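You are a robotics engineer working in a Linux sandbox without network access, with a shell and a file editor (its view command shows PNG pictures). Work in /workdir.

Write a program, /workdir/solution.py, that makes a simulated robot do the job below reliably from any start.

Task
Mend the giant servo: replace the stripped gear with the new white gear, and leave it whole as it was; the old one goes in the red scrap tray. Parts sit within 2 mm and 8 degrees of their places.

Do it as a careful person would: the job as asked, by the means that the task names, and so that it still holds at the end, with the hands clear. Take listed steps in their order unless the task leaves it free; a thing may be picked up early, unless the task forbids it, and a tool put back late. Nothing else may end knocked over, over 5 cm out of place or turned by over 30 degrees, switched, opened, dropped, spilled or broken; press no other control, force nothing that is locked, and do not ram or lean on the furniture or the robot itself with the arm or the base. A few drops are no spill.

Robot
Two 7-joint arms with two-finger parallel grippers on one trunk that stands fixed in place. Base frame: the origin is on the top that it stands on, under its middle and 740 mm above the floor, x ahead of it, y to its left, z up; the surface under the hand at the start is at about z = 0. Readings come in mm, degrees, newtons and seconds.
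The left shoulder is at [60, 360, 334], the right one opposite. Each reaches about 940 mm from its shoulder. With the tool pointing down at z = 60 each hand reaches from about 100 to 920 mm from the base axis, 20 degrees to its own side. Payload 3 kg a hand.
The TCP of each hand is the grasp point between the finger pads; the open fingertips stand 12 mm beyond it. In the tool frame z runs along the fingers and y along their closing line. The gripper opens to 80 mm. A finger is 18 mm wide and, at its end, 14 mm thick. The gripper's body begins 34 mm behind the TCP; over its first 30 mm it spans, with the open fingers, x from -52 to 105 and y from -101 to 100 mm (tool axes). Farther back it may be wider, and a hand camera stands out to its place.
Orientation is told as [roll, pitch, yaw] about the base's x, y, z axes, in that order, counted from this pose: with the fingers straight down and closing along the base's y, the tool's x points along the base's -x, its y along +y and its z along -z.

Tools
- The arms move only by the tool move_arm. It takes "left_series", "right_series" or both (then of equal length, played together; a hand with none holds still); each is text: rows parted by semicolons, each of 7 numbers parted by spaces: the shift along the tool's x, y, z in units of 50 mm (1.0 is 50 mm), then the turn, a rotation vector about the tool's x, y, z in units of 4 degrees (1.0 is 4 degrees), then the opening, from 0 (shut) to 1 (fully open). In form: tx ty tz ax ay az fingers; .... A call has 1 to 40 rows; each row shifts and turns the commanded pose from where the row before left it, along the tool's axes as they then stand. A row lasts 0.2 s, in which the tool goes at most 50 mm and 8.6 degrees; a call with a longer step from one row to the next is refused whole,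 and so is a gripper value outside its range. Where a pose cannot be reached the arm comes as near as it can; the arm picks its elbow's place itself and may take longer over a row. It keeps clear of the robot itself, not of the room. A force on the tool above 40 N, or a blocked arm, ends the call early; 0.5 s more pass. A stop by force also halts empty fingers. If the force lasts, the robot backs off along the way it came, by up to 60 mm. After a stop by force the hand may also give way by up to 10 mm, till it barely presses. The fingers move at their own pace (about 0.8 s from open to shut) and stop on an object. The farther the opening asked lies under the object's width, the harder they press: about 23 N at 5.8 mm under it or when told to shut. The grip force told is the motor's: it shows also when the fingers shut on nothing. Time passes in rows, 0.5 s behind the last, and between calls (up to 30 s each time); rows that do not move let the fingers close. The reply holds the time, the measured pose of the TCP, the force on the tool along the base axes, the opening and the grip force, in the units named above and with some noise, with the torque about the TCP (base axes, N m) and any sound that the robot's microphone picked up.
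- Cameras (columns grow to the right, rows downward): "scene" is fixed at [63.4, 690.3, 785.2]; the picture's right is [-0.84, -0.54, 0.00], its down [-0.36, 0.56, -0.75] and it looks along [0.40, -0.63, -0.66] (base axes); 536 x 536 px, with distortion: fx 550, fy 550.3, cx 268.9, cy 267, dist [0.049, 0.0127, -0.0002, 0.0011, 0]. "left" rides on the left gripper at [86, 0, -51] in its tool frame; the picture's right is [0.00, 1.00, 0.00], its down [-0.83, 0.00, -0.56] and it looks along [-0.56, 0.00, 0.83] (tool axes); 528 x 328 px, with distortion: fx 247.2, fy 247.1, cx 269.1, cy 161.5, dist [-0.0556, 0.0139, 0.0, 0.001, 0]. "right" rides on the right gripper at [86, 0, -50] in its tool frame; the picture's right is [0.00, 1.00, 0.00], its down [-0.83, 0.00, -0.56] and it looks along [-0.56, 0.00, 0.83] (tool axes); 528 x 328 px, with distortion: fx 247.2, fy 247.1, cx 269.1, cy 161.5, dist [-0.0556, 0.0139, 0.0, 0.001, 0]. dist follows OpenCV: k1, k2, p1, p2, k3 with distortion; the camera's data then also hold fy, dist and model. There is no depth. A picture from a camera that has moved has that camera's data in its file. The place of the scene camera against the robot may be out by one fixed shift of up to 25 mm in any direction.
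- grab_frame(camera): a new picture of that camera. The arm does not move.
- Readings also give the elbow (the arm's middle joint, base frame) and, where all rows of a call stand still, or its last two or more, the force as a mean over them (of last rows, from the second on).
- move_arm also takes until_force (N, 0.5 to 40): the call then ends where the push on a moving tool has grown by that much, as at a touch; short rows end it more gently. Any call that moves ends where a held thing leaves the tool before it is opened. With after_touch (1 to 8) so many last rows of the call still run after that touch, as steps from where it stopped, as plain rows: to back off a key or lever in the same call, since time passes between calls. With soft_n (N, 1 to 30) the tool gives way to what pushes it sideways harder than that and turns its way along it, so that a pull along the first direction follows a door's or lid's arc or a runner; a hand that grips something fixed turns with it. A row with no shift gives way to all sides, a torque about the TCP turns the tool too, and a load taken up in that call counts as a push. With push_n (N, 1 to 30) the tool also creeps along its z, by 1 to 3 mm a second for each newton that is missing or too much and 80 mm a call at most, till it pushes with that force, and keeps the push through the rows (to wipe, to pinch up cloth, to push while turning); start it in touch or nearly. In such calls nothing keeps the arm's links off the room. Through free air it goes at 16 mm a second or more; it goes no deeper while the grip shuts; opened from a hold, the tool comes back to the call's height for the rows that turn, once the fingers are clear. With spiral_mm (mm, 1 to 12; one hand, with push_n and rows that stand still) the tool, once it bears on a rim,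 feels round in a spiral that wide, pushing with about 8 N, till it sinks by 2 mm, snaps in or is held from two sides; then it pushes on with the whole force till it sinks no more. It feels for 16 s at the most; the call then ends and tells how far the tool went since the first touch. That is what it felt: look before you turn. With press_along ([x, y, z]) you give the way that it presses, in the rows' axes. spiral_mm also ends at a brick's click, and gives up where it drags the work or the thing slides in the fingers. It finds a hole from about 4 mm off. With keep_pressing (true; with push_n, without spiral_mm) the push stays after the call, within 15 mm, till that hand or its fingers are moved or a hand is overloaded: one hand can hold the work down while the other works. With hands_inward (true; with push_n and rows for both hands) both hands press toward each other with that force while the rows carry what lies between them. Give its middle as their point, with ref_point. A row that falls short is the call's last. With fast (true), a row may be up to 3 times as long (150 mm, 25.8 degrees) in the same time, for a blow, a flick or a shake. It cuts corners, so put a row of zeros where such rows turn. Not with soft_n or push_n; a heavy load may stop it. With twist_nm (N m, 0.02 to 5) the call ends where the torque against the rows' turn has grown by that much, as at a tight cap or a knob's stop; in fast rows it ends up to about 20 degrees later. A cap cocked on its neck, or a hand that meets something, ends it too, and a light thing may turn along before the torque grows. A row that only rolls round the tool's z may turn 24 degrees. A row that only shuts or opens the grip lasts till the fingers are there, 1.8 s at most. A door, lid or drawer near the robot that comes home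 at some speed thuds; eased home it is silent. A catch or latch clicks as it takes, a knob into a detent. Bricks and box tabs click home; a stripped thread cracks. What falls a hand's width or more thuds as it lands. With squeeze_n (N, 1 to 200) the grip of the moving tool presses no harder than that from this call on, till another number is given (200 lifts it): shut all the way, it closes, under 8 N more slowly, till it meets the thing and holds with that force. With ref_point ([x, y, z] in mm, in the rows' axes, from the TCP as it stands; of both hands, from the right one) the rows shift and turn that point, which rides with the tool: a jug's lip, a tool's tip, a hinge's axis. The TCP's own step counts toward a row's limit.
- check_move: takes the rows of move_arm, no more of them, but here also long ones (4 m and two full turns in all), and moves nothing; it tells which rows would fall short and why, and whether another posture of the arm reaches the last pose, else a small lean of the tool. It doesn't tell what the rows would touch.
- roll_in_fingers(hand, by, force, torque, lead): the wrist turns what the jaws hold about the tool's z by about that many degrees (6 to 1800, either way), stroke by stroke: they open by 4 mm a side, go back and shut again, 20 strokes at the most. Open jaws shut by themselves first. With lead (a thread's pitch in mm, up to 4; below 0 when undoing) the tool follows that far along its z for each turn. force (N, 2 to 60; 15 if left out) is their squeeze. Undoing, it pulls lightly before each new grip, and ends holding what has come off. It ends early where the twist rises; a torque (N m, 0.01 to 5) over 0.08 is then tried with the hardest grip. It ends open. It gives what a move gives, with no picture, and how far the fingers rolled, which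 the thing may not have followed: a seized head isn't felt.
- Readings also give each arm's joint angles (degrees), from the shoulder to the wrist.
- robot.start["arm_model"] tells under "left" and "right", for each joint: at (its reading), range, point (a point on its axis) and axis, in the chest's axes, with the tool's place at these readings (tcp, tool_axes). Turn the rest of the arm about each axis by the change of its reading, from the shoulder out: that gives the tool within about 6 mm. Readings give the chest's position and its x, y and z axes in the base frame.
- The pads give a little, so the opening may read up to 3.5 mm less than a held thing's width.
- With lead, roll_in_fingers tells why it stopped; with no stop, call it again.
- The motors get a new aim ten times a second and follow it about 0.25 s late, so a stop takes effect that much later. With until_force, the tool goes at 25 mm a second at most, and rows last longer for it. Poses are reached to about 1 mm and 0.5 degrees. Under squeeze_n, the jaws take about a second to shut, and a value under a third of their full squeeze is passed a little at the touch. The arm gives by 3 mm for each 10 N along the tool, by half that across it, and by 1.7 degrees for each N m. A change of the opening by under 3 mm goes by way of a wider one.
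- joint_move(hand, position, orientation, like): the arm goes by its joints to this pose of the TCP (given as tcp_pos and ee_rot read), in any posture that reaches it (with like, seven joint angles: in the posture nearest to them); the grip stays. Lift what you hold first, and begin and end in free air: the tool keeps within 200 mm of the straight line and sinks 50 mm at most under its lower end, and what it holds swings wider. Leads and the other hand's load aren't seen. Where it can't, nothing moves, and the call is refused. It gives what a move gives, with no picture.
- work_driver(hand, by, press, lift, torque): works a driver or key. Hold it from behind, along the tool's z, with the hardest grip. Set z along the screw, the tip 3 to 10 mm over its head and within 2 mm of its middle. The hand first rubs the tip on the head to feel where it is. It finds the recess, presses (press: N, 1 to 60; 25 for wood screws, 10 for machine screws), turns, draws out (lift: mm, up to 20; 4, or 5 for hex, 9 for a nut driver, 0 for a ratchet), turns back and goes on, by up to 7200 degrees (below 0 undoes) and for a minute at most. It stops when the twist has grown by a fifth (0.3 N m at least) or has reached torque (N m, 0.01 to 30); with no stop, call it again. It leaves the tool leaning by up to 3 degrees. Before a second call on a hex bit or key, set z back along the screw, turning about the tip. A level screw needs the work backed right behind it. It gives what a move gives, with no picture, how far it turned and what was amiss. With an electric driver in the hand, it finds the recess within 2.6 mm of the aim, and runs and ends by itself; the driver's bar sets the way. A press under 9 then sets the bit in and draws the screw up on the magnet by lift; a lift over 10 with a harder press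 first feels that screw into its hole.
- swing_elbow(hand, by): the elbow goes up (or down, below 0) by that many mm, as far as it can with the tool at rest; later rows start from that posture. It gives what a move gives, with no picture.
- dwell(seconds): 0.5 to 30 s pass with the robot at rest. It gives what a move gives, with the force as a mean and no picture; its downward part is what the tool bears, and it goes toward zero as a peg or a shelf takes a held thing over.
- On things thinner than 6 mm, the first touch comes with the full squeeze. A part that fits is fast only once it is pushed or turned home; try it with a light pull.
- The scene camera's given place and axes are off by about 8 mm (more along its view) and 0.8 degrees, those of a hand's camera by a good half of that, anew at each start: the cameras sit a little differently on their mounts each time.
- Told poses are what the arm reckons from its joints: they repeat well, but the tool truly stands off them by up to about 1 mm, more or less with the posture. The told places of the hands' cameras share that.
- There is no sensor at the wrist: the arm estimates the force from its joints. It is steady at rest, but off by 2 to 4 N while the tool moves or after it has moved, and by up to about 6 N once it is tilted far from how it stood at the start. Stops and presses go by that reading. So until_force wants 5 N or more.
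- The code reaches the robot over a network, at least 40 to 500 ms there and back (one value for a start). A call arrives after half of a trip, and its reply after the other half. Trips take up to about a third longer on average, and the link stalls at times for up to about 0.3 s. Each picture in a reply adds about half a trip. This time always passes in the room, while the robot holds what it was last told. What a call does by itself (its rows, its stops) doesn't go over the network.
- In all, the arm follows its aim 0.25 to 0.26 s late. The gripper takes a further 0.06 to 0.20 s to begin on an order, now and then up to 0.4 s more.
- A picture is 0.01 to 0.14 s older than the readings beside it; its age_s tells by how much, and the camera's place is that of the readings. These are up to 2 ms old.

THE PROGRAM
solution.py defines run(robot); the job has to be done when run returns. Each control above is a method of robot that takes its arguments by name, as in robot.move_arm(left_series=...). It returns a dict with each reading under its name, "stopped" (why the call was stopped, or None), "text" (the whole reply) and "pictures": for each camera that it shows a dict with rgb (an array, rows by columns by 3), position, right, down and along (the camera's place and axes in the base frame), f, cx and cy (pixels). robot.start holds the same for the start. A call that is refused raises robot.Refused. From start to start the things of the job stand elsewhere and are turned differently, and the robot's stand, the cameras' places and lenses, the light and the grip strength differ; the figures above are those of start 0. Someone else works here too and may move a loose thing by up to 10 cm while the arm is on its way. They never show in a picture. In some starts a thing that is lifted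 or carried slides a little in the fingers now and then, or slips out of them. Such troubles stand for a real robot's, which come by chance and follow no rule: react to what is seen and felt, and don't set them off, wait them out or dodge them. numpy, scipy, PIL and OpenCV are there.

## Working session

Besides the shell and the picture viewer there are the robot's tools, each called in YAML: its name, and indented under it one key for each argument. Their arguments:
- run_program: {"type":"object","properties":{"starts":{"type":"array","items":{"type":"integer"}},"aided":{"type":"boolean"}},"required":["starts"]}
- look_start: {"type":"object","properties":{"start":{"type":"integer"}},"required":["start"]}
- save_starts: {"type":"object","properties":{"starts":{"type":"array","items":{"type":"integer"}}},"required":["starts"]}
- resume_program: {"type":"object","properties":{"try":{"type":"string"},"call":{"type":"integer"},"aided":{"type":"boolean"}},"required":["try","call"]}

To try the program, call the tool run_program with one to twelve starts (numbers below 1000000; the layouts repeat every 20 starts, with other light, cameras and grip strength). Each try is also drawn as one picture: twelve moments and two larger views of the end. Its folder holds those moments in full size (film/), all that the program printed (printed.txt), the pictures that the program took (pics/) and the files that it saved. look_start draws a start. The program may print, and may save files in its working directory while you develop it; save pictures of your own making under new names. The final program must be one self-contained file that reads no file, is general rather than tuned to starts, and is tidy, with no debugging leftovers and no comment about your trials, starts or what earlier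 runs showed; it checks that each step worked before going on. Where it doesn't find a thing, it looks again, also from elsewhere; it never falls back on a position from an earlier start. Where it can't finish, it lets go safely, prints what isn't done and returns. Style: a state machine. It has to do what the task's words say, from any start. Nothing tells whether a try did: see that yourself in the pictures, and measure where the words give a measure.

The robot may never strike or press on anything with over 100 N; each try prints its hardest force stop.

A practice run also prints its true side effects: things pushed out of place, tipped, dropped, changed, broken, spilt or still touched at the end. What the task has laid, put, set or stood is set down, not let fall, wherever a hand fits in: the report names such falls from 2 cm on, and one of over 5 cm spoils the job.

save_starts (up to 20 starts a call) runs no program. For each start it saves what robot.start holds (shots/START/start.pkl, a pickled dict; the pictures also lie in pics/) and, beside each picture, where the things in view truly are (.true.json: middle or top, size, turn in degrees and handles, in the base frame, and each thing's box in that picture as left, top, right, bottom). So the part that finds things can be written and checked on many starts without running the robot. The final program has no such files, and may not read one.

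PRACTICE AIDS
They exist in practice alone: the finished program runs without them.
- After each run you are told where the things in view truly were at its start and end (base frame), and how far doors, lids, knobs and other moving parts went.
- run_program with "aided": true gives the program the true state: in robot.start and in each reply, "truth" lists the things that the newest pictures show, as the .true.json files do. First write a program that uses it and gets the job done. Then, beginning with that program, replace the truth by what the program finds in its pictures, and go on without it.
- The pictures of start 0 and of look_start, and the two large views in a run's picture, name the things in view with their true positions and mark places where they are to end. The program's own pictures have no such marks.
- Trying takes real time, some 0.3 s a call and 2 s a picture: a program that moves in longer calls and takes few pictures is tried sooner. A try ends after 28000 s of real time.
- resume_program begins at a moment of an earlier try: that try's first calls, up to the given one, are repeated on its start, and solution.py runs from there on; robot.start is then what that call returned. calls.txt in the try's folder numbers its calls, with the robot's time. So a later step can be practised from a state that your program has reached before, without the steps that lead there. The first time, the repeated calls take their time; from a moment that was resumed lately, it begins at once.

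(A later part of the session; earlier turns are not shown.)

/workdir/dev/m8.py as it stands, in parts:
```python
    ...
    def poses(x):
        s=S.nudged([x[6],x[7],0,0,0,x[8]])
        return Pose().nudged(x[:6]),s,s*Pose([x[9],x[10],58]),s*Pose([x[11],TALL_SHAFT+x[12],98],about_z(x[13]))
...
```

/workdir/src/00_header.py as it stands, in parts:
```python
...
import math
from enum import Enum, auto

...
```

```bash
cd /workdir && cat > src/10_geometry.py <<'EOF'
# ---------------------------------------------------------------- geometry

DOWN = np.diag([-1.0, 1.0, -1.0])


def turn(vector):
    """The rotation matrix of a rotation vector in degrees."""
    return cv2.Rodrigues(np.radians(np.asarray(vector, float)))[0]


def turn_vector(matrix):
    return Rotation.from_matrix(matrix).as_rotvec(degrees=True)


def about_z(degrees):
    return turn([0, 0, degrees])


def wrap(degrees, period=360.0):
    return (degrees + period / 2) % period - period / 2


def norm(vector):
    return float(np.linalg.norm(vector))


class Pose:
    """A rigid placement: position p and rotation matrix R."""

    def __init__(self, p=(0, 0, 0), R=None):
        self.p = np.array(p, float)
        self.R = np.eye(3) if R is None else np.array(R, float)

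    def __call__(self, points):
        return np.asarray(points, float) @ self.R.T + self.p

    def __mul__(self, other):
        return Pose(self(other.p), self.R @ other.R)

    def inv(self):
        return Pose(-self.R.T @ self.p, self.R.T)

    def raised(self, height):
        return Pose(self.p + [0, 0, height], self.R)

    def at_height(self, z):
        return Pose([self.p[0], self.p[1], z], self.R)

    def nudged(self, change, pivot=None):
        """Shifted by change[:3] and turned by the rotation vector change[3:] about the pivot (its own origin)."""
        pivot = self.p if pivot is None else pivot
        rotation = turn(change[3:])
        return Pose(pivot + rotation @ (self.p - pivot) + change[:3], rotation @ self.R)

    @property
    def yaw(self):
        return math.degrees(math.atan2(-self.R[0, 1], self.R[1, 1]))

    @property
    def tilt(self):
        return math.degrees(math.acos(np.clip(self.R[2, 2], -1, 1)))


class Solid:
    """A convex body between two counter-clockwise outlines, with points sampled along its edges.

    `edges` names those worth looking for in a picture: b(ottom), t(op), s(ides), o(utline of a round side).
    `trust` is their weight in a fit. A body that is not `opaque` only lends its edges.
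    """

    def __init__(self, low, z0, high, z1, edges="", spacing=2.0, trust=1.0, opaque=True):
        low, high = np.c_[low, np.full(len(low), z0)], np.c_[high, np.full(len(high), z1)]
        self.corners = np.vstack([low, high])
        self.spacing, self.trust, self.opaque = spacing, trust, opaque
        ahead = np.roll(np.arange(len(low)), -1)
        sides = np.cross(low[ahead] - low, high - low)
        sides /= np.linalg.norm(sides, axis=1, keepdims=True)
        up = np.array([0.0, 0.0, 1.0])
        self.normals = np.vstack([sides, up, -up])
        self.offsets = np.einsum("ij,ij->i", self.normals, np.vstack([low, high[0], low[0]]))
        self.centre = self.corners.mean(0)
        self.radius = np.linalg.norm(self.corners - self.centre, axis=1).max()
        self.samples = []
        for i, j in enumerate(ahead):
            if "b" in edges:
                self.sample_edge(low[i], low[j], sides[i], -up, False)
            if "t" in edges:
                self.sample_edge(high[i], high[j], sides[i], up, False)
            if "s" in edges or "o" in edges:
                self.sample_edge(low[j], high[j], sides[i], sides[j], "o" in edges)

    def sample_edge(self, a, b, face, other_face, outline_only):
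        count = max(1, round(norm(b - a) / self.spacing))
        for share in (np.arange(count) + 0.5) / count:
            self.samples.append([*(a + share * (b - a)), *((b - a) / norm(b - a)), *face, *other_face,
                                 outline_only, self.trust])

    def hides(self, eye, points, margin):
        """Which of the points lie behind this body, grown by `margin`, as seen from `eye`."""
        rays = points - eye
        length = np.linalg.norm(rays, axis=1)
        rays = rays / length[:, None]
        to_centre = self.centre - eye
        hidden = to_centre @ to_centre - (rays @ to_centre) ** 2 < (self.radius + abs(margin)) ** 2
        near = np.flatnonzero(hidden)
        if len(near):
            slope = rays[near] @ self.normals.T
            slope[np.abs(slope) < 1e-9] = 1e-9
            reach = (self.offsets + margin - self.normals @ eye) / slope
            enter = np.where(slope < 0, reach, 0).max(1)
            leave = np.where(slope > 0, reach, np.inf).min(1)
            hidden[near] = (enter < leave) & (enter < length[near])
        return hidden

    def gap(self, points):
        """A lower bound of each point's distance from the body, negative inside."""
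        return (points @ self.normals.T - self.offsets).max(1)


def rectangle(x0, x1, y0, y1):
    return np.array([(x0, y0), (x1, y0), (x1, y1), (x0, y1)], float)


def octagon(x, y, cut):
    half = np.array([(x, cut - y), (x, y - cut), (x - cut, y), (cut - x, y)], float)
    return np.vstack([half, -half])


def prism(outline, z0, z1, edges="", **options):
    return Solid(outline, z0, outline, z1, edges, **options)


def box(x0, x1, y0, y1, z0, z1, edges="", **options):
    return prism(rectangle(x0, x1, y0, y1), z0, z1, edges, **options)


def cylinder(r, z0, z1, edges="", at=(0, 0), **options):
    count = 32 if r > 10 else 20 if r > 4 else 12
    angles = np.arange(count) * 2 * np.pi / count
    outline = np.c_[np.cos(angles), np.sin(angles)] * r / math.cos(math.pi / count)
    return prism(outline + at, z0, z1, edges, **options)


def ring(r, z, at=(0, 0), trust=4.0):
    """A circle on a top face, such as the mouth of a hole."""
    mark = cylinder(r, z - 0.02, z, "t", at, trust=trust, opaque=False)
    for sample in mark.samples:
        sample[6:9] = sample[9:12]
    return mark


class Model:
    """The shape of a thing in its own frame; `colour` is that of its first `coloured` bodies."""

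    def __init__(self, *solids, colour=None, coloured=None):
        samples = np.array([s for solid in solids for s in solid.samples], float).reshape(-1, 14)
        self.points, self.tangents, self.faces, self.other_faces = np.split(samples[:, :12], 4, axis=1)
        self.outline_only, self.trust = samples[:, 12] > 0, samples[:, 13]
        self.solids = [solid for solid in solids if solid.opaque]
        self.corners = np.vstack([solid.corners for solid in self.solids])
        self.height = self.corners[:, 2].max()
        self.centre = (self.corners.min(0) + self.corners.max(0)) / 2
        self.radius = np.linalg.norm(self.corners - self.centre, axis=1).max()
        self.colour = colour
        scatter = np.random.default_rng(0).uniform(self.corners.min(0), self.corners.max(0), (6000, 3))
        depth = np.min([solid.gap(scatter) for solid in self.solids[:coloured]], axis=0)
        self.inside = scatter[depth < -0.8][:60]

    def hides(self, eye, points, margin):
        hidden = np.zeros(len(points), bool)
        for solid in self.solids:
            hidden |= solid.hides(eye, points, margin)
        return hidden

    def edges_seen_from(self, eye):
        rays = eye - self.points
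        front = np.einsum("ij,ij->i", rays, self.faces) > 0
        other = np.einsum("ij,ij->i", rays, self.other_faces) > 0
        index = np.flatnonzero(np.where(self.outline_only, front != other, front | other))
        return index[~self.hides(eye, self.points[index], -0.15)]

    def gap(self, points):
        return np.min([solid.gap(points) for solid in self.solids], axis=0)

    def lowest(self, pose):
        return pose(self.corners)[:, 2].min()

    def highest(self, pose):
        return pose(self.corners)[:, 2].max()


EOF
cat > src/20_models.py <<'EOF'
# ---------------------------------------------------------------- the things and the hand

# Colours as ranges of redness, yellowness and brightness, each measured against the picture's grey.
RED = ((0.18, 1.0), (-0.08, 0.11), (0.0, 9.0))
BLUE = ((-0.2, -0.025), (-0.25, -0.03), (0.0, 9.0))
BLACK = ((-0.05, 0.05), (-0.05, 0.05), (0.0, 0.55))
STEEL = ((-0.035, 0.035), (-0.035, 0.04), (0.12, 9.0))
WHITE = ((-0.04, 0.04), (-0.03, 0.05), (0.85, 9.0))
BRASS = ((-0.02, 0.36), (0.15, 0.5), (0.0, 9.0))
TAN = ((0.015, 0.11), (0.045, 0.15), (0.0, 9.0))

BOARD_TOP = 12.0
TALL_SHAFT, SHORT_SHAFT = 15.6, -5.55
TALL_TIP, SHORT_TIP = 107.0, 92.0
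TRAY_FLOOR = 4.0
POST_HEIGHT = 8.0


def gear_shape(colour, wheel, *steps):
    """A wheel that carries narrower steps, each given as (radius, top)."""
    feet = [wheel] + [top for _, top in steps]
    upper = [cylinder(r, foot, top, "to") for (r, top), foot in zip(steps, feet)]
    lower_rim = cylinder(14.9, 0.6, 1.6, "b", trust=0.3, opaque=False)
    return Model(cylinder(14.9, 0.6, wheel, "to"), lower_rim, cylinder(13.5, 0, 0.6), *upper,
                 ring(2.13, feet[-1], trust=8), colour=colour)


def arm_shape():
    half = np.array([(9, 0), (4.3, 30.6), (2.6, 32.05), (-2.6, 32.05), (-4.3, 30.6)])
    holes = [ring(0.9, 14, (0, side * y), trust=3) for side in (1, -1) for y in (16, 22, 28)]
    return Model(prism(np.vstack([half, -half]), 10, 14, "bt"), cylinder(8.5, 0, 10, "bo"), *holes, colour=RED)


def clamp_and_case():
    plate = box(-53.85, 53.85, -59, 59, 11, 14.45, "t", spacing=4)
    jaws = [box(x, x + 14.3, -29.4, 29.4, 14.45, 34.15, "t", spacing=4) for x in (-36, 21.7)]
    screws = [ring(2.9, 53.85, (x, y), trust=12) for x in (-9, 9) for y in (-43, 43)]
    return [plate, *jaws, box(-55, 55, -60, 60, 0, 11), box(-64, -36, -7, 7, 14.45, 33),
            box(-20, 20, -36.3, 36.3, 14.45, 58), box(-17.75, 17.75, -47.85, 47.85, 49, 51.9, "t"), *screws]


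def gear_deck():
    return [box(-16.4, 16.4, -32.85, 32.85, 58, 61.85, "t"), cylinder(3.7, 62, 67.4, at=(0, -25.4)),
            cylinder(15, 62, 67, at=(0, SHORT_SHAFT)), cylinder(6.2, 67, 73, at=(0, SHORT_SHAFT)),
            cylinder(2, 73, SHORT_TIP, at=(0, SHORT_SHAFT)), cylinder(4.85, 62, 68.2, "bt", (0, TALL_SHAFT)),
            cylinder(2, 68.2, TALL_TIP, at=(0, TALL_SHAFT))]


def tray_shape():
    outline = Solid(octagon(38, 48.5, 4), 0, octagon(39.7, 49.5, 4), 21.8, "bt", spacing=4, opaque=False)
    walls = [box(x, x + 2.4, -46, 46, 0, 21.6) for x in (-39.4, 37)]
    walls += [box(-36, 36, y, y + 2.4, 0, 21.6) for y in (-49.2, 46.8)]
    return Model(box(-37, 37, -47, 47, 0, TRAY_FLOOR), *walls, outline, colour=RED)


def board_shape():
    """The project board around the servo, its gear posts, and the room that the leaflet takes behind it."""
    posts = [(-70, -160), (-70, 150), (-70, 220), (-70, 290), (30, 290)]
    return Model(box(-165, 165, -440, 440, -BOARD_TOP, 0),
                 *[cylinder(8, 0, POST_HEIGHT, at=at) for at in posts], *[cylinder(2, 0, 15, at=at) for at in posts],
                 *[box(180 + 10 * k, 400, -340, 300, -BOARD_TOP, 8 + 20 * k) for k in range(14)])


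SERVO = Model(*clamp_and_case(), *gear_deck(), colour=BLUE, coloured=3)
SHUT_SERVO = Model(*clamp_and_case(), box(-19.6, 19.6, -35.9, 35.9, 58, 95.7, "ts", spacing=4), colour=BLUE, coloured=3)
ARM = arm_shape()
COVER = Model(box(-19.6, 19.6, -35.9, 35.9, 0.4, 37.7, "bts", spacing=2.5), ring(6.6, 38, (0, TALL_SHAFT)), colour=BLACK)
OUTPUT_GEAR = gear_shape(STEEL, 8.1, (5.85, 17), (4.1, 26.3))
BRASS_GEAR = gear_shape(BRASS, 6.7, (6.15, 17.25))
WHITE_GEAR = gear_shape(WHITE, 5.0, (6.15, 13.35))
STRIPPED_GEAR = gear_shape(TAN, 5.0, (6.15, 13.35))
TRAY = tray_shape()
BOARD = board_shape()
FINGER = Model(box(-9, 9, 0, 14.3, -7.5, 9.7), Solid(rectangle(-11, 11, 25, 41), -36, rectangle(-9, 9, 9.5, 16.5), -7.5))
FINGER_LENGTH = 12.0


def lattice(x0, x1, y0, y1, z, spacing):
    xs, ys = (np.linspace(a, b, math.ceil(abs(b - a) / spacing) + 1) for a, b in ((x0, x1), (y0, y1)))
    return np.array([(x, y, z) for x in xs for y in ys])


def finger_points(opening):
    """The underside of both fingers, in the tool's frame."""
    steps = [(0, 14, FINGER_LENGTH), (14, 17, 3), (17, 23, -8), (23, 30, -15), (30, 40, -23)]
    one = np.vstack([lattice(-9, 9, opening / 2 + a, opening / 2 + b, z, 3) for a, b, z in steps])
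    return np.vstack([one, one * [1, -1, 1]])


# The underside of the gripper's body and camera and of the wrist behind them, in the tool's frame.
BODY_POINTS = np.vstack([lattice(-52, 52, -101, 101, -34, 9), lattice(52, 105, -35, 35, -34, 9),
                         lattice(-110, 110, -110, 110, -130, 20)])


class Thing:
    def __init__(self, name, model):
        self.name, self.model = name, model
        self.pose = None


class Part(Thing):
    """A part of the servo.

    `seat` is its place in the servo's frame and `entry` the height there at which it first meets its shaft.
    The fingertips go down to `floor` above its foot, opened to `opening`, and read `width` once they hold it.
    """

    def __init__(self, name, model, seat, entry, floor, width, opening, snaps=False, round_grip=True):
        super().__init__(name, model)
        self.seat, self.entry = Pose(seat), entry
        self.floor, self.width, self.opening = floor, width, opening
        self.snaps, self.round_grip = snaps, round_grip
        self.doubt = LYING


# How far a pose (x, y, z and turns about them) may be off before a look.
SEATED = (0.15, 0.15, 0.15, 0.1, 0.1, 1.0)
SET_DOWN = (3.0, 3.0, 0.25, 0.1, 0.1, 5.0)
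LYING = (3.0, 3.0, 0.8, 0.1, 0.1, 5.0)
ASKEW = (3.0, 3.0, 3.0, 6.0, 6.0, 6.0)
HELD = (0.5, 0.5, 0.5, 0.7, 0.7, 1.5)


def servo_parts():
    return (Part("stripped gear", STRIPPED_GEAR, (0, TALL_SHAFT, 68.2), TALL_TIP, 6.2, 10.8, 24),
            Part("white gear", WHITE_GEAR, (0, TALL_SHAFT, 68.2), TALL_TIP, 6.2, 10.8, 24),
            Part("brass gear", BRASS_GEAR, (0, SHORT_SHAFT, 73.3), SHORT_TIP, 8.0, 10.8, 24),
            Part("output gear", OUTPUT_GEAR, (0, TALL_SHAFT, 81.3), TALL_TIP, 9.4, 11.2, 24),
            Part("gear cover", COVER, (0, 0, 57.8), TALL_TIP, 14.0, 39.6, 58, snaps=True, round_grip=False),
            Part("servo arm", ARM, (0, TALL_SHAFT, 98.2), TALL_TIP, 2.0, 17.4, 34, snaps=True, round_grip=False))


EOF
cat > src/30_vision.py <<'EOF'
# ---------------------------------------------------------------- pictures

FAINT_EDGE = 7.0
WIDE, COARSE, FINE = (16, 12, 9, 7, 5, 3, 2, 2), (8, 6, 4, 3, 2, 2), (4, 3, 2, 2)
SEEN = 0.42


def lookup(image, pixels):
    """The picture's values at the pixels, which come as rows of (column, row) pairs."""
    pixels = pixels.astype(np.float32)
    return cv2.remap(image, pixels[..., 0], pixels[..., 1], cv2.INTER_LINEAR, borderMode=cv2.BORDER_CONSTANT)


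class View:
    """One picture of the hand's camera, with the tool's pose and opening at that moment."""

    def __init__(self, picture, tool, opening):
        self.height, self.width = picture["rgb"].shape[:2]
        axes = np.column_stack([picture["right"], picture["down"], picture["along"]])
        self.told = self.camera = Pose(picture["position"], Rotation.from_matrix(axes).as_matrix())
        self.focal = np.array([picture["f"], picture.get("fy", picture["f"])])
        self.middle = np.array([picture["cx"], picture["cy"]])
        self.distortion = np.array(picture.get("dist", np.zeros(5)), float)
        self.tool = tool
        self.fingers = [(FINGER, tool * Pose([0, side * opening / 2, 0], about_z(90 - 90 * side))) for side in (1, -1)]
        self.smooth = cv2.GaussianBlur(picture["rgb"].astype(np.float32), (0, 0), 0.7)
        gain = np.sqrt(120 / np.clip(cv2.GaussianBlur(self.smooth.mean(2), (0, 0), 4), 30, 255))[..., None]
        self.gradient = [gain * cv2.Sobel(self.smooth, cv2.CV_32F, *order, ksize=1) / 2 for order in ((1, 0), (0, 1))]

    def mounted(self, correction):
        """Correct the told camera pose by how the camera really sits on its mount."""
        self.camera = self.told * correction
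        return self

    @cached_property
    def shades(self):
        """Redness, yellowness and brightness of each pixel."""
        sample = self.smooth[::3, ::3].reshape(-1, 3) + 1
        grey = np.median(sample / sample.mean(1, keepdims=True), axis=0) * np.median(sample.mean(1))
        red, green, blue = np.moveaxis(self.smooth / grey, 2, 0)
        total = red + green + blue
        return (red - green) / (total + 0.15), (green - blue) / (total + 0.15), total / 3

    @cached_property
    def edge_maps(self):
        """For eight directions, how clearly an edge runs across that direction at or near each pixel."""
        dx, dy = (cv2.GaussianBlur(g, (0, 0), 0.8) for g in self.gradient)
        across = [np.linalg.norm(dx * math.cos(a) + dy * math.sin(a), axis=2) for a in np.arange(8) * np.pi / 8]
        clear = [np.maximum(across[k] - across[(k + 4) % 8], 0) ** 2 for k in range(8)]
        return [cv2.GaussianBlur(c / (c + FAINT_EDGE ** 2), (0, 0), 1.0).astype(np.float32) for c in clear]

    def mask(self, colour):
        inside = [(shade >= low) & (shade <= high) for shade, (low, high) in zip(self.shades, colour)]
        return np.all(inside, axis=0).astype(np.float32)

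    def project(self, points):
        local = (np.asarray(points, float) - self.camera.p) @ self.camera.R
        depth = np.maximum(local[..., 2], 1.0)
        x, y = np.clip(local[..., 0] / depth, -2, 2), np.clip(local[..., 1] / depth, -2, 2)
        k1, k2, p1, p2, k3 = self.distortion
        r2 = x * x + y * y
        scale = 1 + r2 * (k1 + r2 * (k2 + r2 * k3))
        return np.stack([x * scale + 2 * p1 * x * y + p2 * (r2 + 2 * x * x),
                         y * scale + p1 * (r2 + 2 * y * y) + 2 * p2 * x * y], -1) * self.focal + self.middle

    def shows(self, points, others, margin=0.5):
        """Which of the points are in the picture and hidden neither by the fingers nor by the other things."""
        pixels = self.project(points)
        shown = np.all((pixels >= 3) & (pixels <= [self.width - 4, self.height - 4]), axis=-1)
        for model, pose in self.fingers + others:
            back = pose.inv()
            shown[shown] = ~model.hides(back(self.camera.p), back(points[shown]), margin)
        return shown

    def edges(self, model, pose, others):
        """The model's edge points that this picture should show, their pixels and their normals there."""
        index = model.edges_seen_from(pose.inv()(self.camera.p))
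        points = pose(model.points[index])
        pixels = self.project(points)
        along = self.project(points + 0.2 * model.tangents[index] @ pose.R.T) - pixels
        length = np.linalg.norm(along, axis=1)
        keep = (length > 0.03) & self.shows(points, others)
        return index[keep], pixels[keep], along[keep][:, ::-1] * [1, -1] / length[keep, None]

    def edge_candidates(self, pixels, normals, reach):
        """Offsets along the normals at which the picture has an edge, and how clear each is (0 to 1)."""
        offsets = np.arange(-reach - 1.0, reach + 1.1)
        contrast = 0
        for aside in (-1.2, 0, 1.2):
            at = (pixels + aside * normals[:, ::-1] * [1, -1])[:, None] + normals[:, None] * offsets[:, None]
            for axis in (0, 1):
                contrast = contrast + normals[:, axis, None, None] * lookup(self.gradient[axis], at) / 3
        strength = np.linalg.norm(contrast, axis=2)
        before, here, after = strength[:, :-2], strength[:, 1:-1], strength[:, 2:]
        peak = (here >= before) & (here > after)
        shift = 0.5 * (before - after) / np.minimum(before - 2 * here + after, -1e-6)
        return offsets[1:-1] + np.clip(shift, -0.5, 0.5), peak * here ** 2 / (here ** 2 + FAINT_EDGE ** 2)

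    def agreement(self, model, pose, others):
        """From 0 to 1, how well the picture shows the model's edges and colour at this pose."""
        index, pixels, normals = self.edges(model, pose, others)
        inside = pose(model.inside)
        inside = inside[self.shows(inside, others, 0.0)]
        if len(index) < 20 or len(inside) < 5:
            return 0.0
        offsets, clarity = self.edge_candidates(pixels, normals, 3)
        found = (clarity * np.exp(-0.5 * (offsets / 1.1) ** 2)).max(1)
        coloured = lookup(self.mask(model.colour), self.project(inside)[None]).mean()
        return float(np.average(found, weights=np.minimum(model.trust[index], 2)) * min(1.0, coloured / 0.45))


def fit_edges(arrange, doubt, reaches):
    """Find the parameters that lay model edges on picture edges.

    arrange(x) lists (view, model, pose, other things) for the parameters x, whose prior is 0 +- doubt.
    Each round looks for the edges as many pixels to either side as its reach says.
    """
    doubt = np.asarray(doubt, float)
    x = np.zeros(len(doubt))
    for reach in reaches:
        sights = [view.edges(*rest) for view, *rest in arrange(x)]
        if sum(len(index) for index, _, _ in sights) < 12:
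            break

        def shifts(y):
            return np.concatenate([np.einsum("ij,ij->i", view.project(pose(model.points[index])) - pixels, normals)
                                   for (view, model, pose, _), (index, pixels, normals) in zip(arrange(y), sights)])

        jacobian = np.column_stack([shifts(x + 0.01 * unit) / 0.01 for unit in np.eye(len(x))])
        found = [(*view.edge_candidates(pixels, normals, reach), model.trust[index])
                 for (view, model, _, _), (index, pixels, normals) in zip(arrange(x), sights) if len(index)]
        offsets, clarity, trust = (np.concatenate(column) for column in zip(*found))
        step = np.zeros(len(x))
        for width in np.geomspace(reach * 0.55, max(0.55, reach * 0.22), 6):
            likeness = clarity * np.exp(-0.5 * ((offsets - (jacobian @ step)[:, None]) / width) ** 2)
            likeness /= likeness.sum(1, keepdims=True) + 0.15
            weight = trust * likeness.sum(1) / (4 * max(width, 0.7)) ** 2
            target = (likeness * offsets).sum(1) / np.maximum(likeness.sum(1), 1e-9)
            step = np.linalg.solve(jacobian.T @ (weight[:, None] * jacobian) + np.diag(doubt ** -2),
                                   jacobian.T @ (weight * target) - x / doubt ** 2)
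        x = x + step
    return x


def refine(views, model, pose, doubt, others, reaches=FINE, pivot=None):
    """The pose near the given one that suits the views best, and its agreement with the last view."""
    change = fit_edges(lambda x: [(view, model, pose.nudged(x, pivot), others) for view in views], doubt, reaches)
    pose = pose.nudged(change, pivot)
    return pose, views[-1].agreement(model, pose, others)


def rough_scores(view, model, rotation, places, others):
    """A quick measure of how well the model would suit the picture at each of many nearby places."""
    middle = Pose(places[len(places) // 2], rotation)
    index, _, normals = view.edges(model, middle, others)
    if len(index) < 20:
        return np.zeros(len(places))
    few = slice(None, None, max(1, len(index) // 70))
    pixels = view.project(places[:, None] + model.points[index[few]] @ rotation.T)
    direction = np.round(np.arctan2(normals[few, 1], normals[few, 0]) / (np.pi / 8)).astype(int) % 8
    edges = sum(lookup(view.edge_maps[k], pixels[:, direction == k]).sum(1) for k in set(direction))
    return edges / len(direction)


def best_match(view, model, guesses, doubt, others, tries=5):
    """Search the guesses, each a rotation and places for the model; returns the best pose and its agreement."""
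    mask = view.mask(model.colour)
    ranked = []
    for rotation, places in guesses:
        coloured = lookup(mask, view.project(places[:, None] + model.inside[:24] @ rotation.T)).mean(1)
        places, coloured = places[coloured > 0.25], coloured[coloured > 0.25]
        tiles = np.unique(np.floor(places[:, :2] / 45), axis=0, return_inverse=True)[1].ravel()
        for tile in set(tiles):
            chosen = tiles == tile
            scores = rough_scores(view, model, rotation, places[chosen], others) * np.minimum(coloured[chosen], 0.7)
            ranked.append((scores.max(), Pose(places[chosen][scores.argmax()], rotation)))
    ranked.sort(key=lambda entry: -entry[0])
    matches = [refine([view], model, pose, doubt, others) for _, pose in ranked[:tries]]
    return max(matches, key=lambda match: match[1], default=(None, 0.0))


EOF
cat > src/40_motion.py <<'EOF'
# ---------------------------------------------------------------- room to move

class Terrain:
    """The height of the highest thing over each square millimetre around the board."""

    SIZE = (1100, 900)

    def __init__(self, middle, things):
        self.origin = middle[:2] - np.array(self.SIZE[::-1]) / 2
        self.heights = np.zeros(self.SIZE, np.float32)
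        self.grown = {0: self.heights}
        bodies = [pose(solid.corners) for model, pose in things for solid in model.solids]
        for corners in sorted(bodies, key=lambda body: body[:, 2].max()):
            outline = cv2.convexHull(np.round(corners[:, :2] - self.origin).astype(np.int32))
            cv2.fillConvexPoly(self.heights, outline, float(corners[:, 2].max()))

    def read(self, layer, points):
        cells = np.clip(np.round(points[..., :2] - self.origin).astype(int), 0, np.array(self.SIZE[::-1]) - 1)
        return layer[cells[..., 1], cells[..., 0]]

    def height(self, points, margin=0):
        """The greatest height within the margin of each point."""
        if margin not in self.grown:
            shape = cv2.MORPH_ELLIPSE if margin < 8 else cv2.MORPH_RECT
            self.grown[margin] = cv2.dilate(self.heights, cv2.getStructuringElement(shape, (2 * margin + 1,) * 2))
        return self.read(self.grown[margin], points)

    def overlap(self, points, margin):
        """How far the points would have to rise to clear everything within the margin."""
        return float((self.height(points, margin) - points[:, 2]).max())

    def room(self, points):
        """Each point's distance from the nearest place that is not bare board."""
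        bare = (np.abs(self.heights - BOARD_TOP) < 0.5).astype(np.uint8)
        return self.read(cv2.distanceTransform(bare, cv2.DIST_L2, 3), points)


def pointing(yaw, lean=0.0):
    """The tool's rotation with the fingers down, turned by yaw and leant about their closing line."""
    return about_z(yaw) @ DOWN @ turn([0, lean, 0])


def wrist_yaw(pose):
    """The tool's yaw, counted within the range that the left wrist can sweep."""
    return wrap(pose.yaw + 110) - 110


def blend(start, goal, share):
    yaws = [wrist_yaw(pose) for pose in (start, goal)]
    leans = [turn_vector(about_z(-yaw) @ pose.R @ DOWN) for yaw, pose in zip(yaws, (start, goal))]
    p, yaw, lean = (a + share * (b - a) for a, b in ((start.p, goal.p), yaws, leans))
    return Pose(p, about_z(yaw) @ turn(lean) @ DOWN)


def route(start, goal, terrain, points, headroom):
    """Poses that lead from start to goal and keep the points, given in the tool's frame, clear of the terrain."""
    swing = max(abs(wrist_yaw(goal) - wrist_yaw(start)), norm(turn_vector(start.R.T @ goal.R)))
    count = math.ceil(max(norm(goal.p[:2] - start.p[:2]) / 16, swing / 7, 1))
    way = [blend(start, goal, share) for share in np.linspace(0, 1, count + 1)]
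    needed = np.array([pose.p[2] + terrain.overlap(pose(points), 12) + headroom for pose in way])
    needed = np.minimum(np.maximum.accumulate(needed), np.maximum.accumulate(needed[::-1])[::-1])
    needed = np.maximum(needed, np.maximum(np.r_[needed[1:], 0], np.r_[0, needed[:-1]]))
    return [pose.at_height(max(z, pose.p[2])) for pose, z in zip(way, needed)] + [goal]


# ---------------------------------------------------------------- the arms

class Setback(Exception):
    """A step went wrong in a way that a fresh look and another try may put right."""


class Hand:
    """One arm: turns wanted poses into rows and keeps its newest readings."""

    TOUCH = 7.0

    def __init__(self, robot, side):
        self.robot, self.side = robot, side
        self.sounds = ""
        self.read(robot.start)
        self.wanted_opening = self.opening

    def read(self, reply):
        rotation = Rotation.from_euler("xyz", reply[self.side + "_ee_rot"], degrees=True).as_matrix()
        self.pose = Pose(reply[self.side + "_tcp_pos"], rotation @ DOWN)
        self.opening = reply[self.side + "_opening"]
        self.sounds += "".join(line for line in reply["text"].splitlines() if line.startswith("heard"))

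    def row(self, shift=(0, 0, 0), rotation=(0, 0, 0)):
        numbers = [*np.divide(shift, 50), *np.divide(rotation, 4), min(1.0, self.wanted_opening / 80)]
        return " ".join(f"{number:.5f}" for number in numbers)

    def rows(self, legs, swing=7.5):
        """Rows for straight legs from the present pose on; a leg is its end pose and its stride per row."""
        rows, here = [], self.pose
        for goal, stride in legs:
            step = here.inv() * goal
            rotation = turn_vector(step.R)
            count = math.ceil(max(norm(step.p) / stride, norm(rotation) / swing) - 1e-6)
            rows += [self.row(turn(-rotation * k / count) @ step.p / count, rotation / count) for k in range(count)]
            here = goal
        return rows

    def play(self, rows, **options):
        """Run the rows; returns whether they were stopped early."""
        for first in range(0, len(rows), 40):
            reply = self.robot.move_arm(**{self.side + "_series": ";".join(rows[first:first + 40])}, **options)
            self.read(reply)
            if reply["stopped"]:
                return True
        return False

    def can_follow(self, poses):
        """Whether the arm reaches the poses, of which a long list is thinned out."""
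        chosen = np.unique(np.linspace(0, len(poses) - 1, 30).round().astype(int))
        rows = self.rows([(poses[k], 1000) for k in chosen], 180) or [self.row()]
        return "every row is in reach" in self.robot.check_move(**{self.side + "_series": ";".join(rows)})["text"]

    def follow(self, poses, stride=30):
        if self.play(self.rows([(pose, stride) for pose in poses]) + [self.row()]):
            raise Setback("a move was stopped")
        if norm(self.pose.p - poses[-1].p) > 8:
            raise Setback("a move fell short")

    def settle(self, goal):
        """Take out what a move has left of its error."""
        for _ in range(4):
            miss = goal.p - self.pose.p
            if norm(miss[:2]) < 0.25 and abs(miss[2]) < 1 and norm(turn_vector(self.pose.R.T @ goal.R)) < 0.4:
                return
            self.follow([goal], 10)

    def feel_down(self, *stages):
        """Sink straight down by stages of (height, stride); returns whether something stopped the hand."""
        start = self.pose
        for _ in range(3):
            before = self.pose.p[2]
            legs = [(start.at_height(z), stride) for z, stride in stages if z < before]
            if not self.play(self.rows(legs), until_force=self.TOUCH):
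                return False
            if before - self.pose.p[2] < 0.7 or self.pose.p[2] < stages[-1][0] + 4:
                break
        return True

    def set_fingers(self, opening):
        self.wanted_opening = opening
        self.play([self.row()] * 3)

    def look(self):
        reply = self.robot.grab_frame(camera=self.side)
        self.read(reply)
        return View(reply["pictures"][self.side], self.pose, self.opening)


EOF
cat src/00_header.py | sed -i 's/^from enum import Enum, auto$/from enum import Enum, auto\nfrom functools import cached_property/' src/00_header.py; cat src/00_header.py
python3 - <<'EOF'
import pickle
d=pickle.load(open('/workdir/shots/0/start.pkl','rb')); print(d['text'][:600])
EOF
grep -rh -i "reach" runs/00[2-9]*/printed.txt | cut -c1-420 | sort | uniq | head -8
```

```text
"""Mend the giant servo: take it apart, swap the stripped gear for the white one and close it again.

The left hand does the work and measures everything with its own camera, by laying models of the things on
the edges in its pictures. Lengths are in mm and angles in degrees, in the robot's base frame.
"""
import math
from enum import Enum, auto
from functools import cached_property

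import cv2
import numpy as np
from scipy.spatial.transform import Rotation


time: 0.0
left_tcp_pos: [444.3, 500.3, 375.9]
left_ee_rot: [-0.1, -0.1, 0.1]
left_ft_force: [0.0, 0.0, 0.0]
left_wrist_torque: [0.0, 0.0, 0.0]
left_opening: 79.9
left_grasp_force: 0.1
left_joint angles: [-19.4, -26.1, -0.5, 138.7, -0.2, 67.4, -19.7]
left_elbow: [-2.0, 338.9, 653.9]
right_tcp_pos: [556.1, 63.4, 305.8]
right_ee_rot: [0.0, 0.0, 0.1]
right_ft_force: [0.0, 0.0, 0.0]
right_wrist_torque: [0.0, 0.0, 0.0]
right_opening: 79.9
right_grasp_force: 0.0
right_joint angles: [34.9, 19.4, 6.3, 96.4, -2.3, 64.3, 41.9]
right_elbow: [204.2, -248.0, 605.1]
chest position: [0.1, 0.1, 334.1]
chest ax
 t=69.1 left cmd [342.  190.2 144.6] pos [342.  190.2 144.6] [0.0, -28.3, -0.2] F [-2.8  1.  -1.6] T [-0.14, -0.4, 0.07] op 79.7 gf 0.1   ['left hand out of reach, approached as far as the arm can: row 2 (row 2: joint 7 at its end (1 is at the shoulder); short by 7.0 mm and 7.0 degrees)']
 t=9.1 left cmd [287.  327.1  76.5] pos [324.3 447.4 137.4] [0.0, 0.2, -89.8] F [ 0.2 -0.1  0.3] T [-0.03, -0.11, -0.1] op 79.9 gf 0.0   ["left hand out of reach, approached as far as the arm can: row 1 (row 1: the arm would meet the robot's body; short by 26.0 mm and 0.0 degrees)"]
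left hand would fall short: row 1, 2 (row 1: the arm would meet the robot's body; short by 78.0 mm and 0.0 degrees; no clear posture reaches the last pose from here; it does with the tool turned by [0.0, 15.0, 0.0] degrees about the base axes)
{'stopped': None, 'text': 'every row is in reach', 'every row is in reach': '', 'truth': [{'name': 'white gear', 'centre': [287.0, 30.0, 27.0], 'size': [30.0, 30.0, 13.0], 'yaw': -90.0, 'tilt': 0, 'foot_top_z': [20.0, 33.0]}, {'name': 'gear cover', 'centre': [357.0, 190.0, 89.0], 'size': [73.0, 40.0, 38.0], 'yaw': -90.0, 'tilt': 0, 'foot_top_z': [70.0, 108.0]}, {'name': 'red servo arm', 'centre': [357.0, 206.0, 117.0
```

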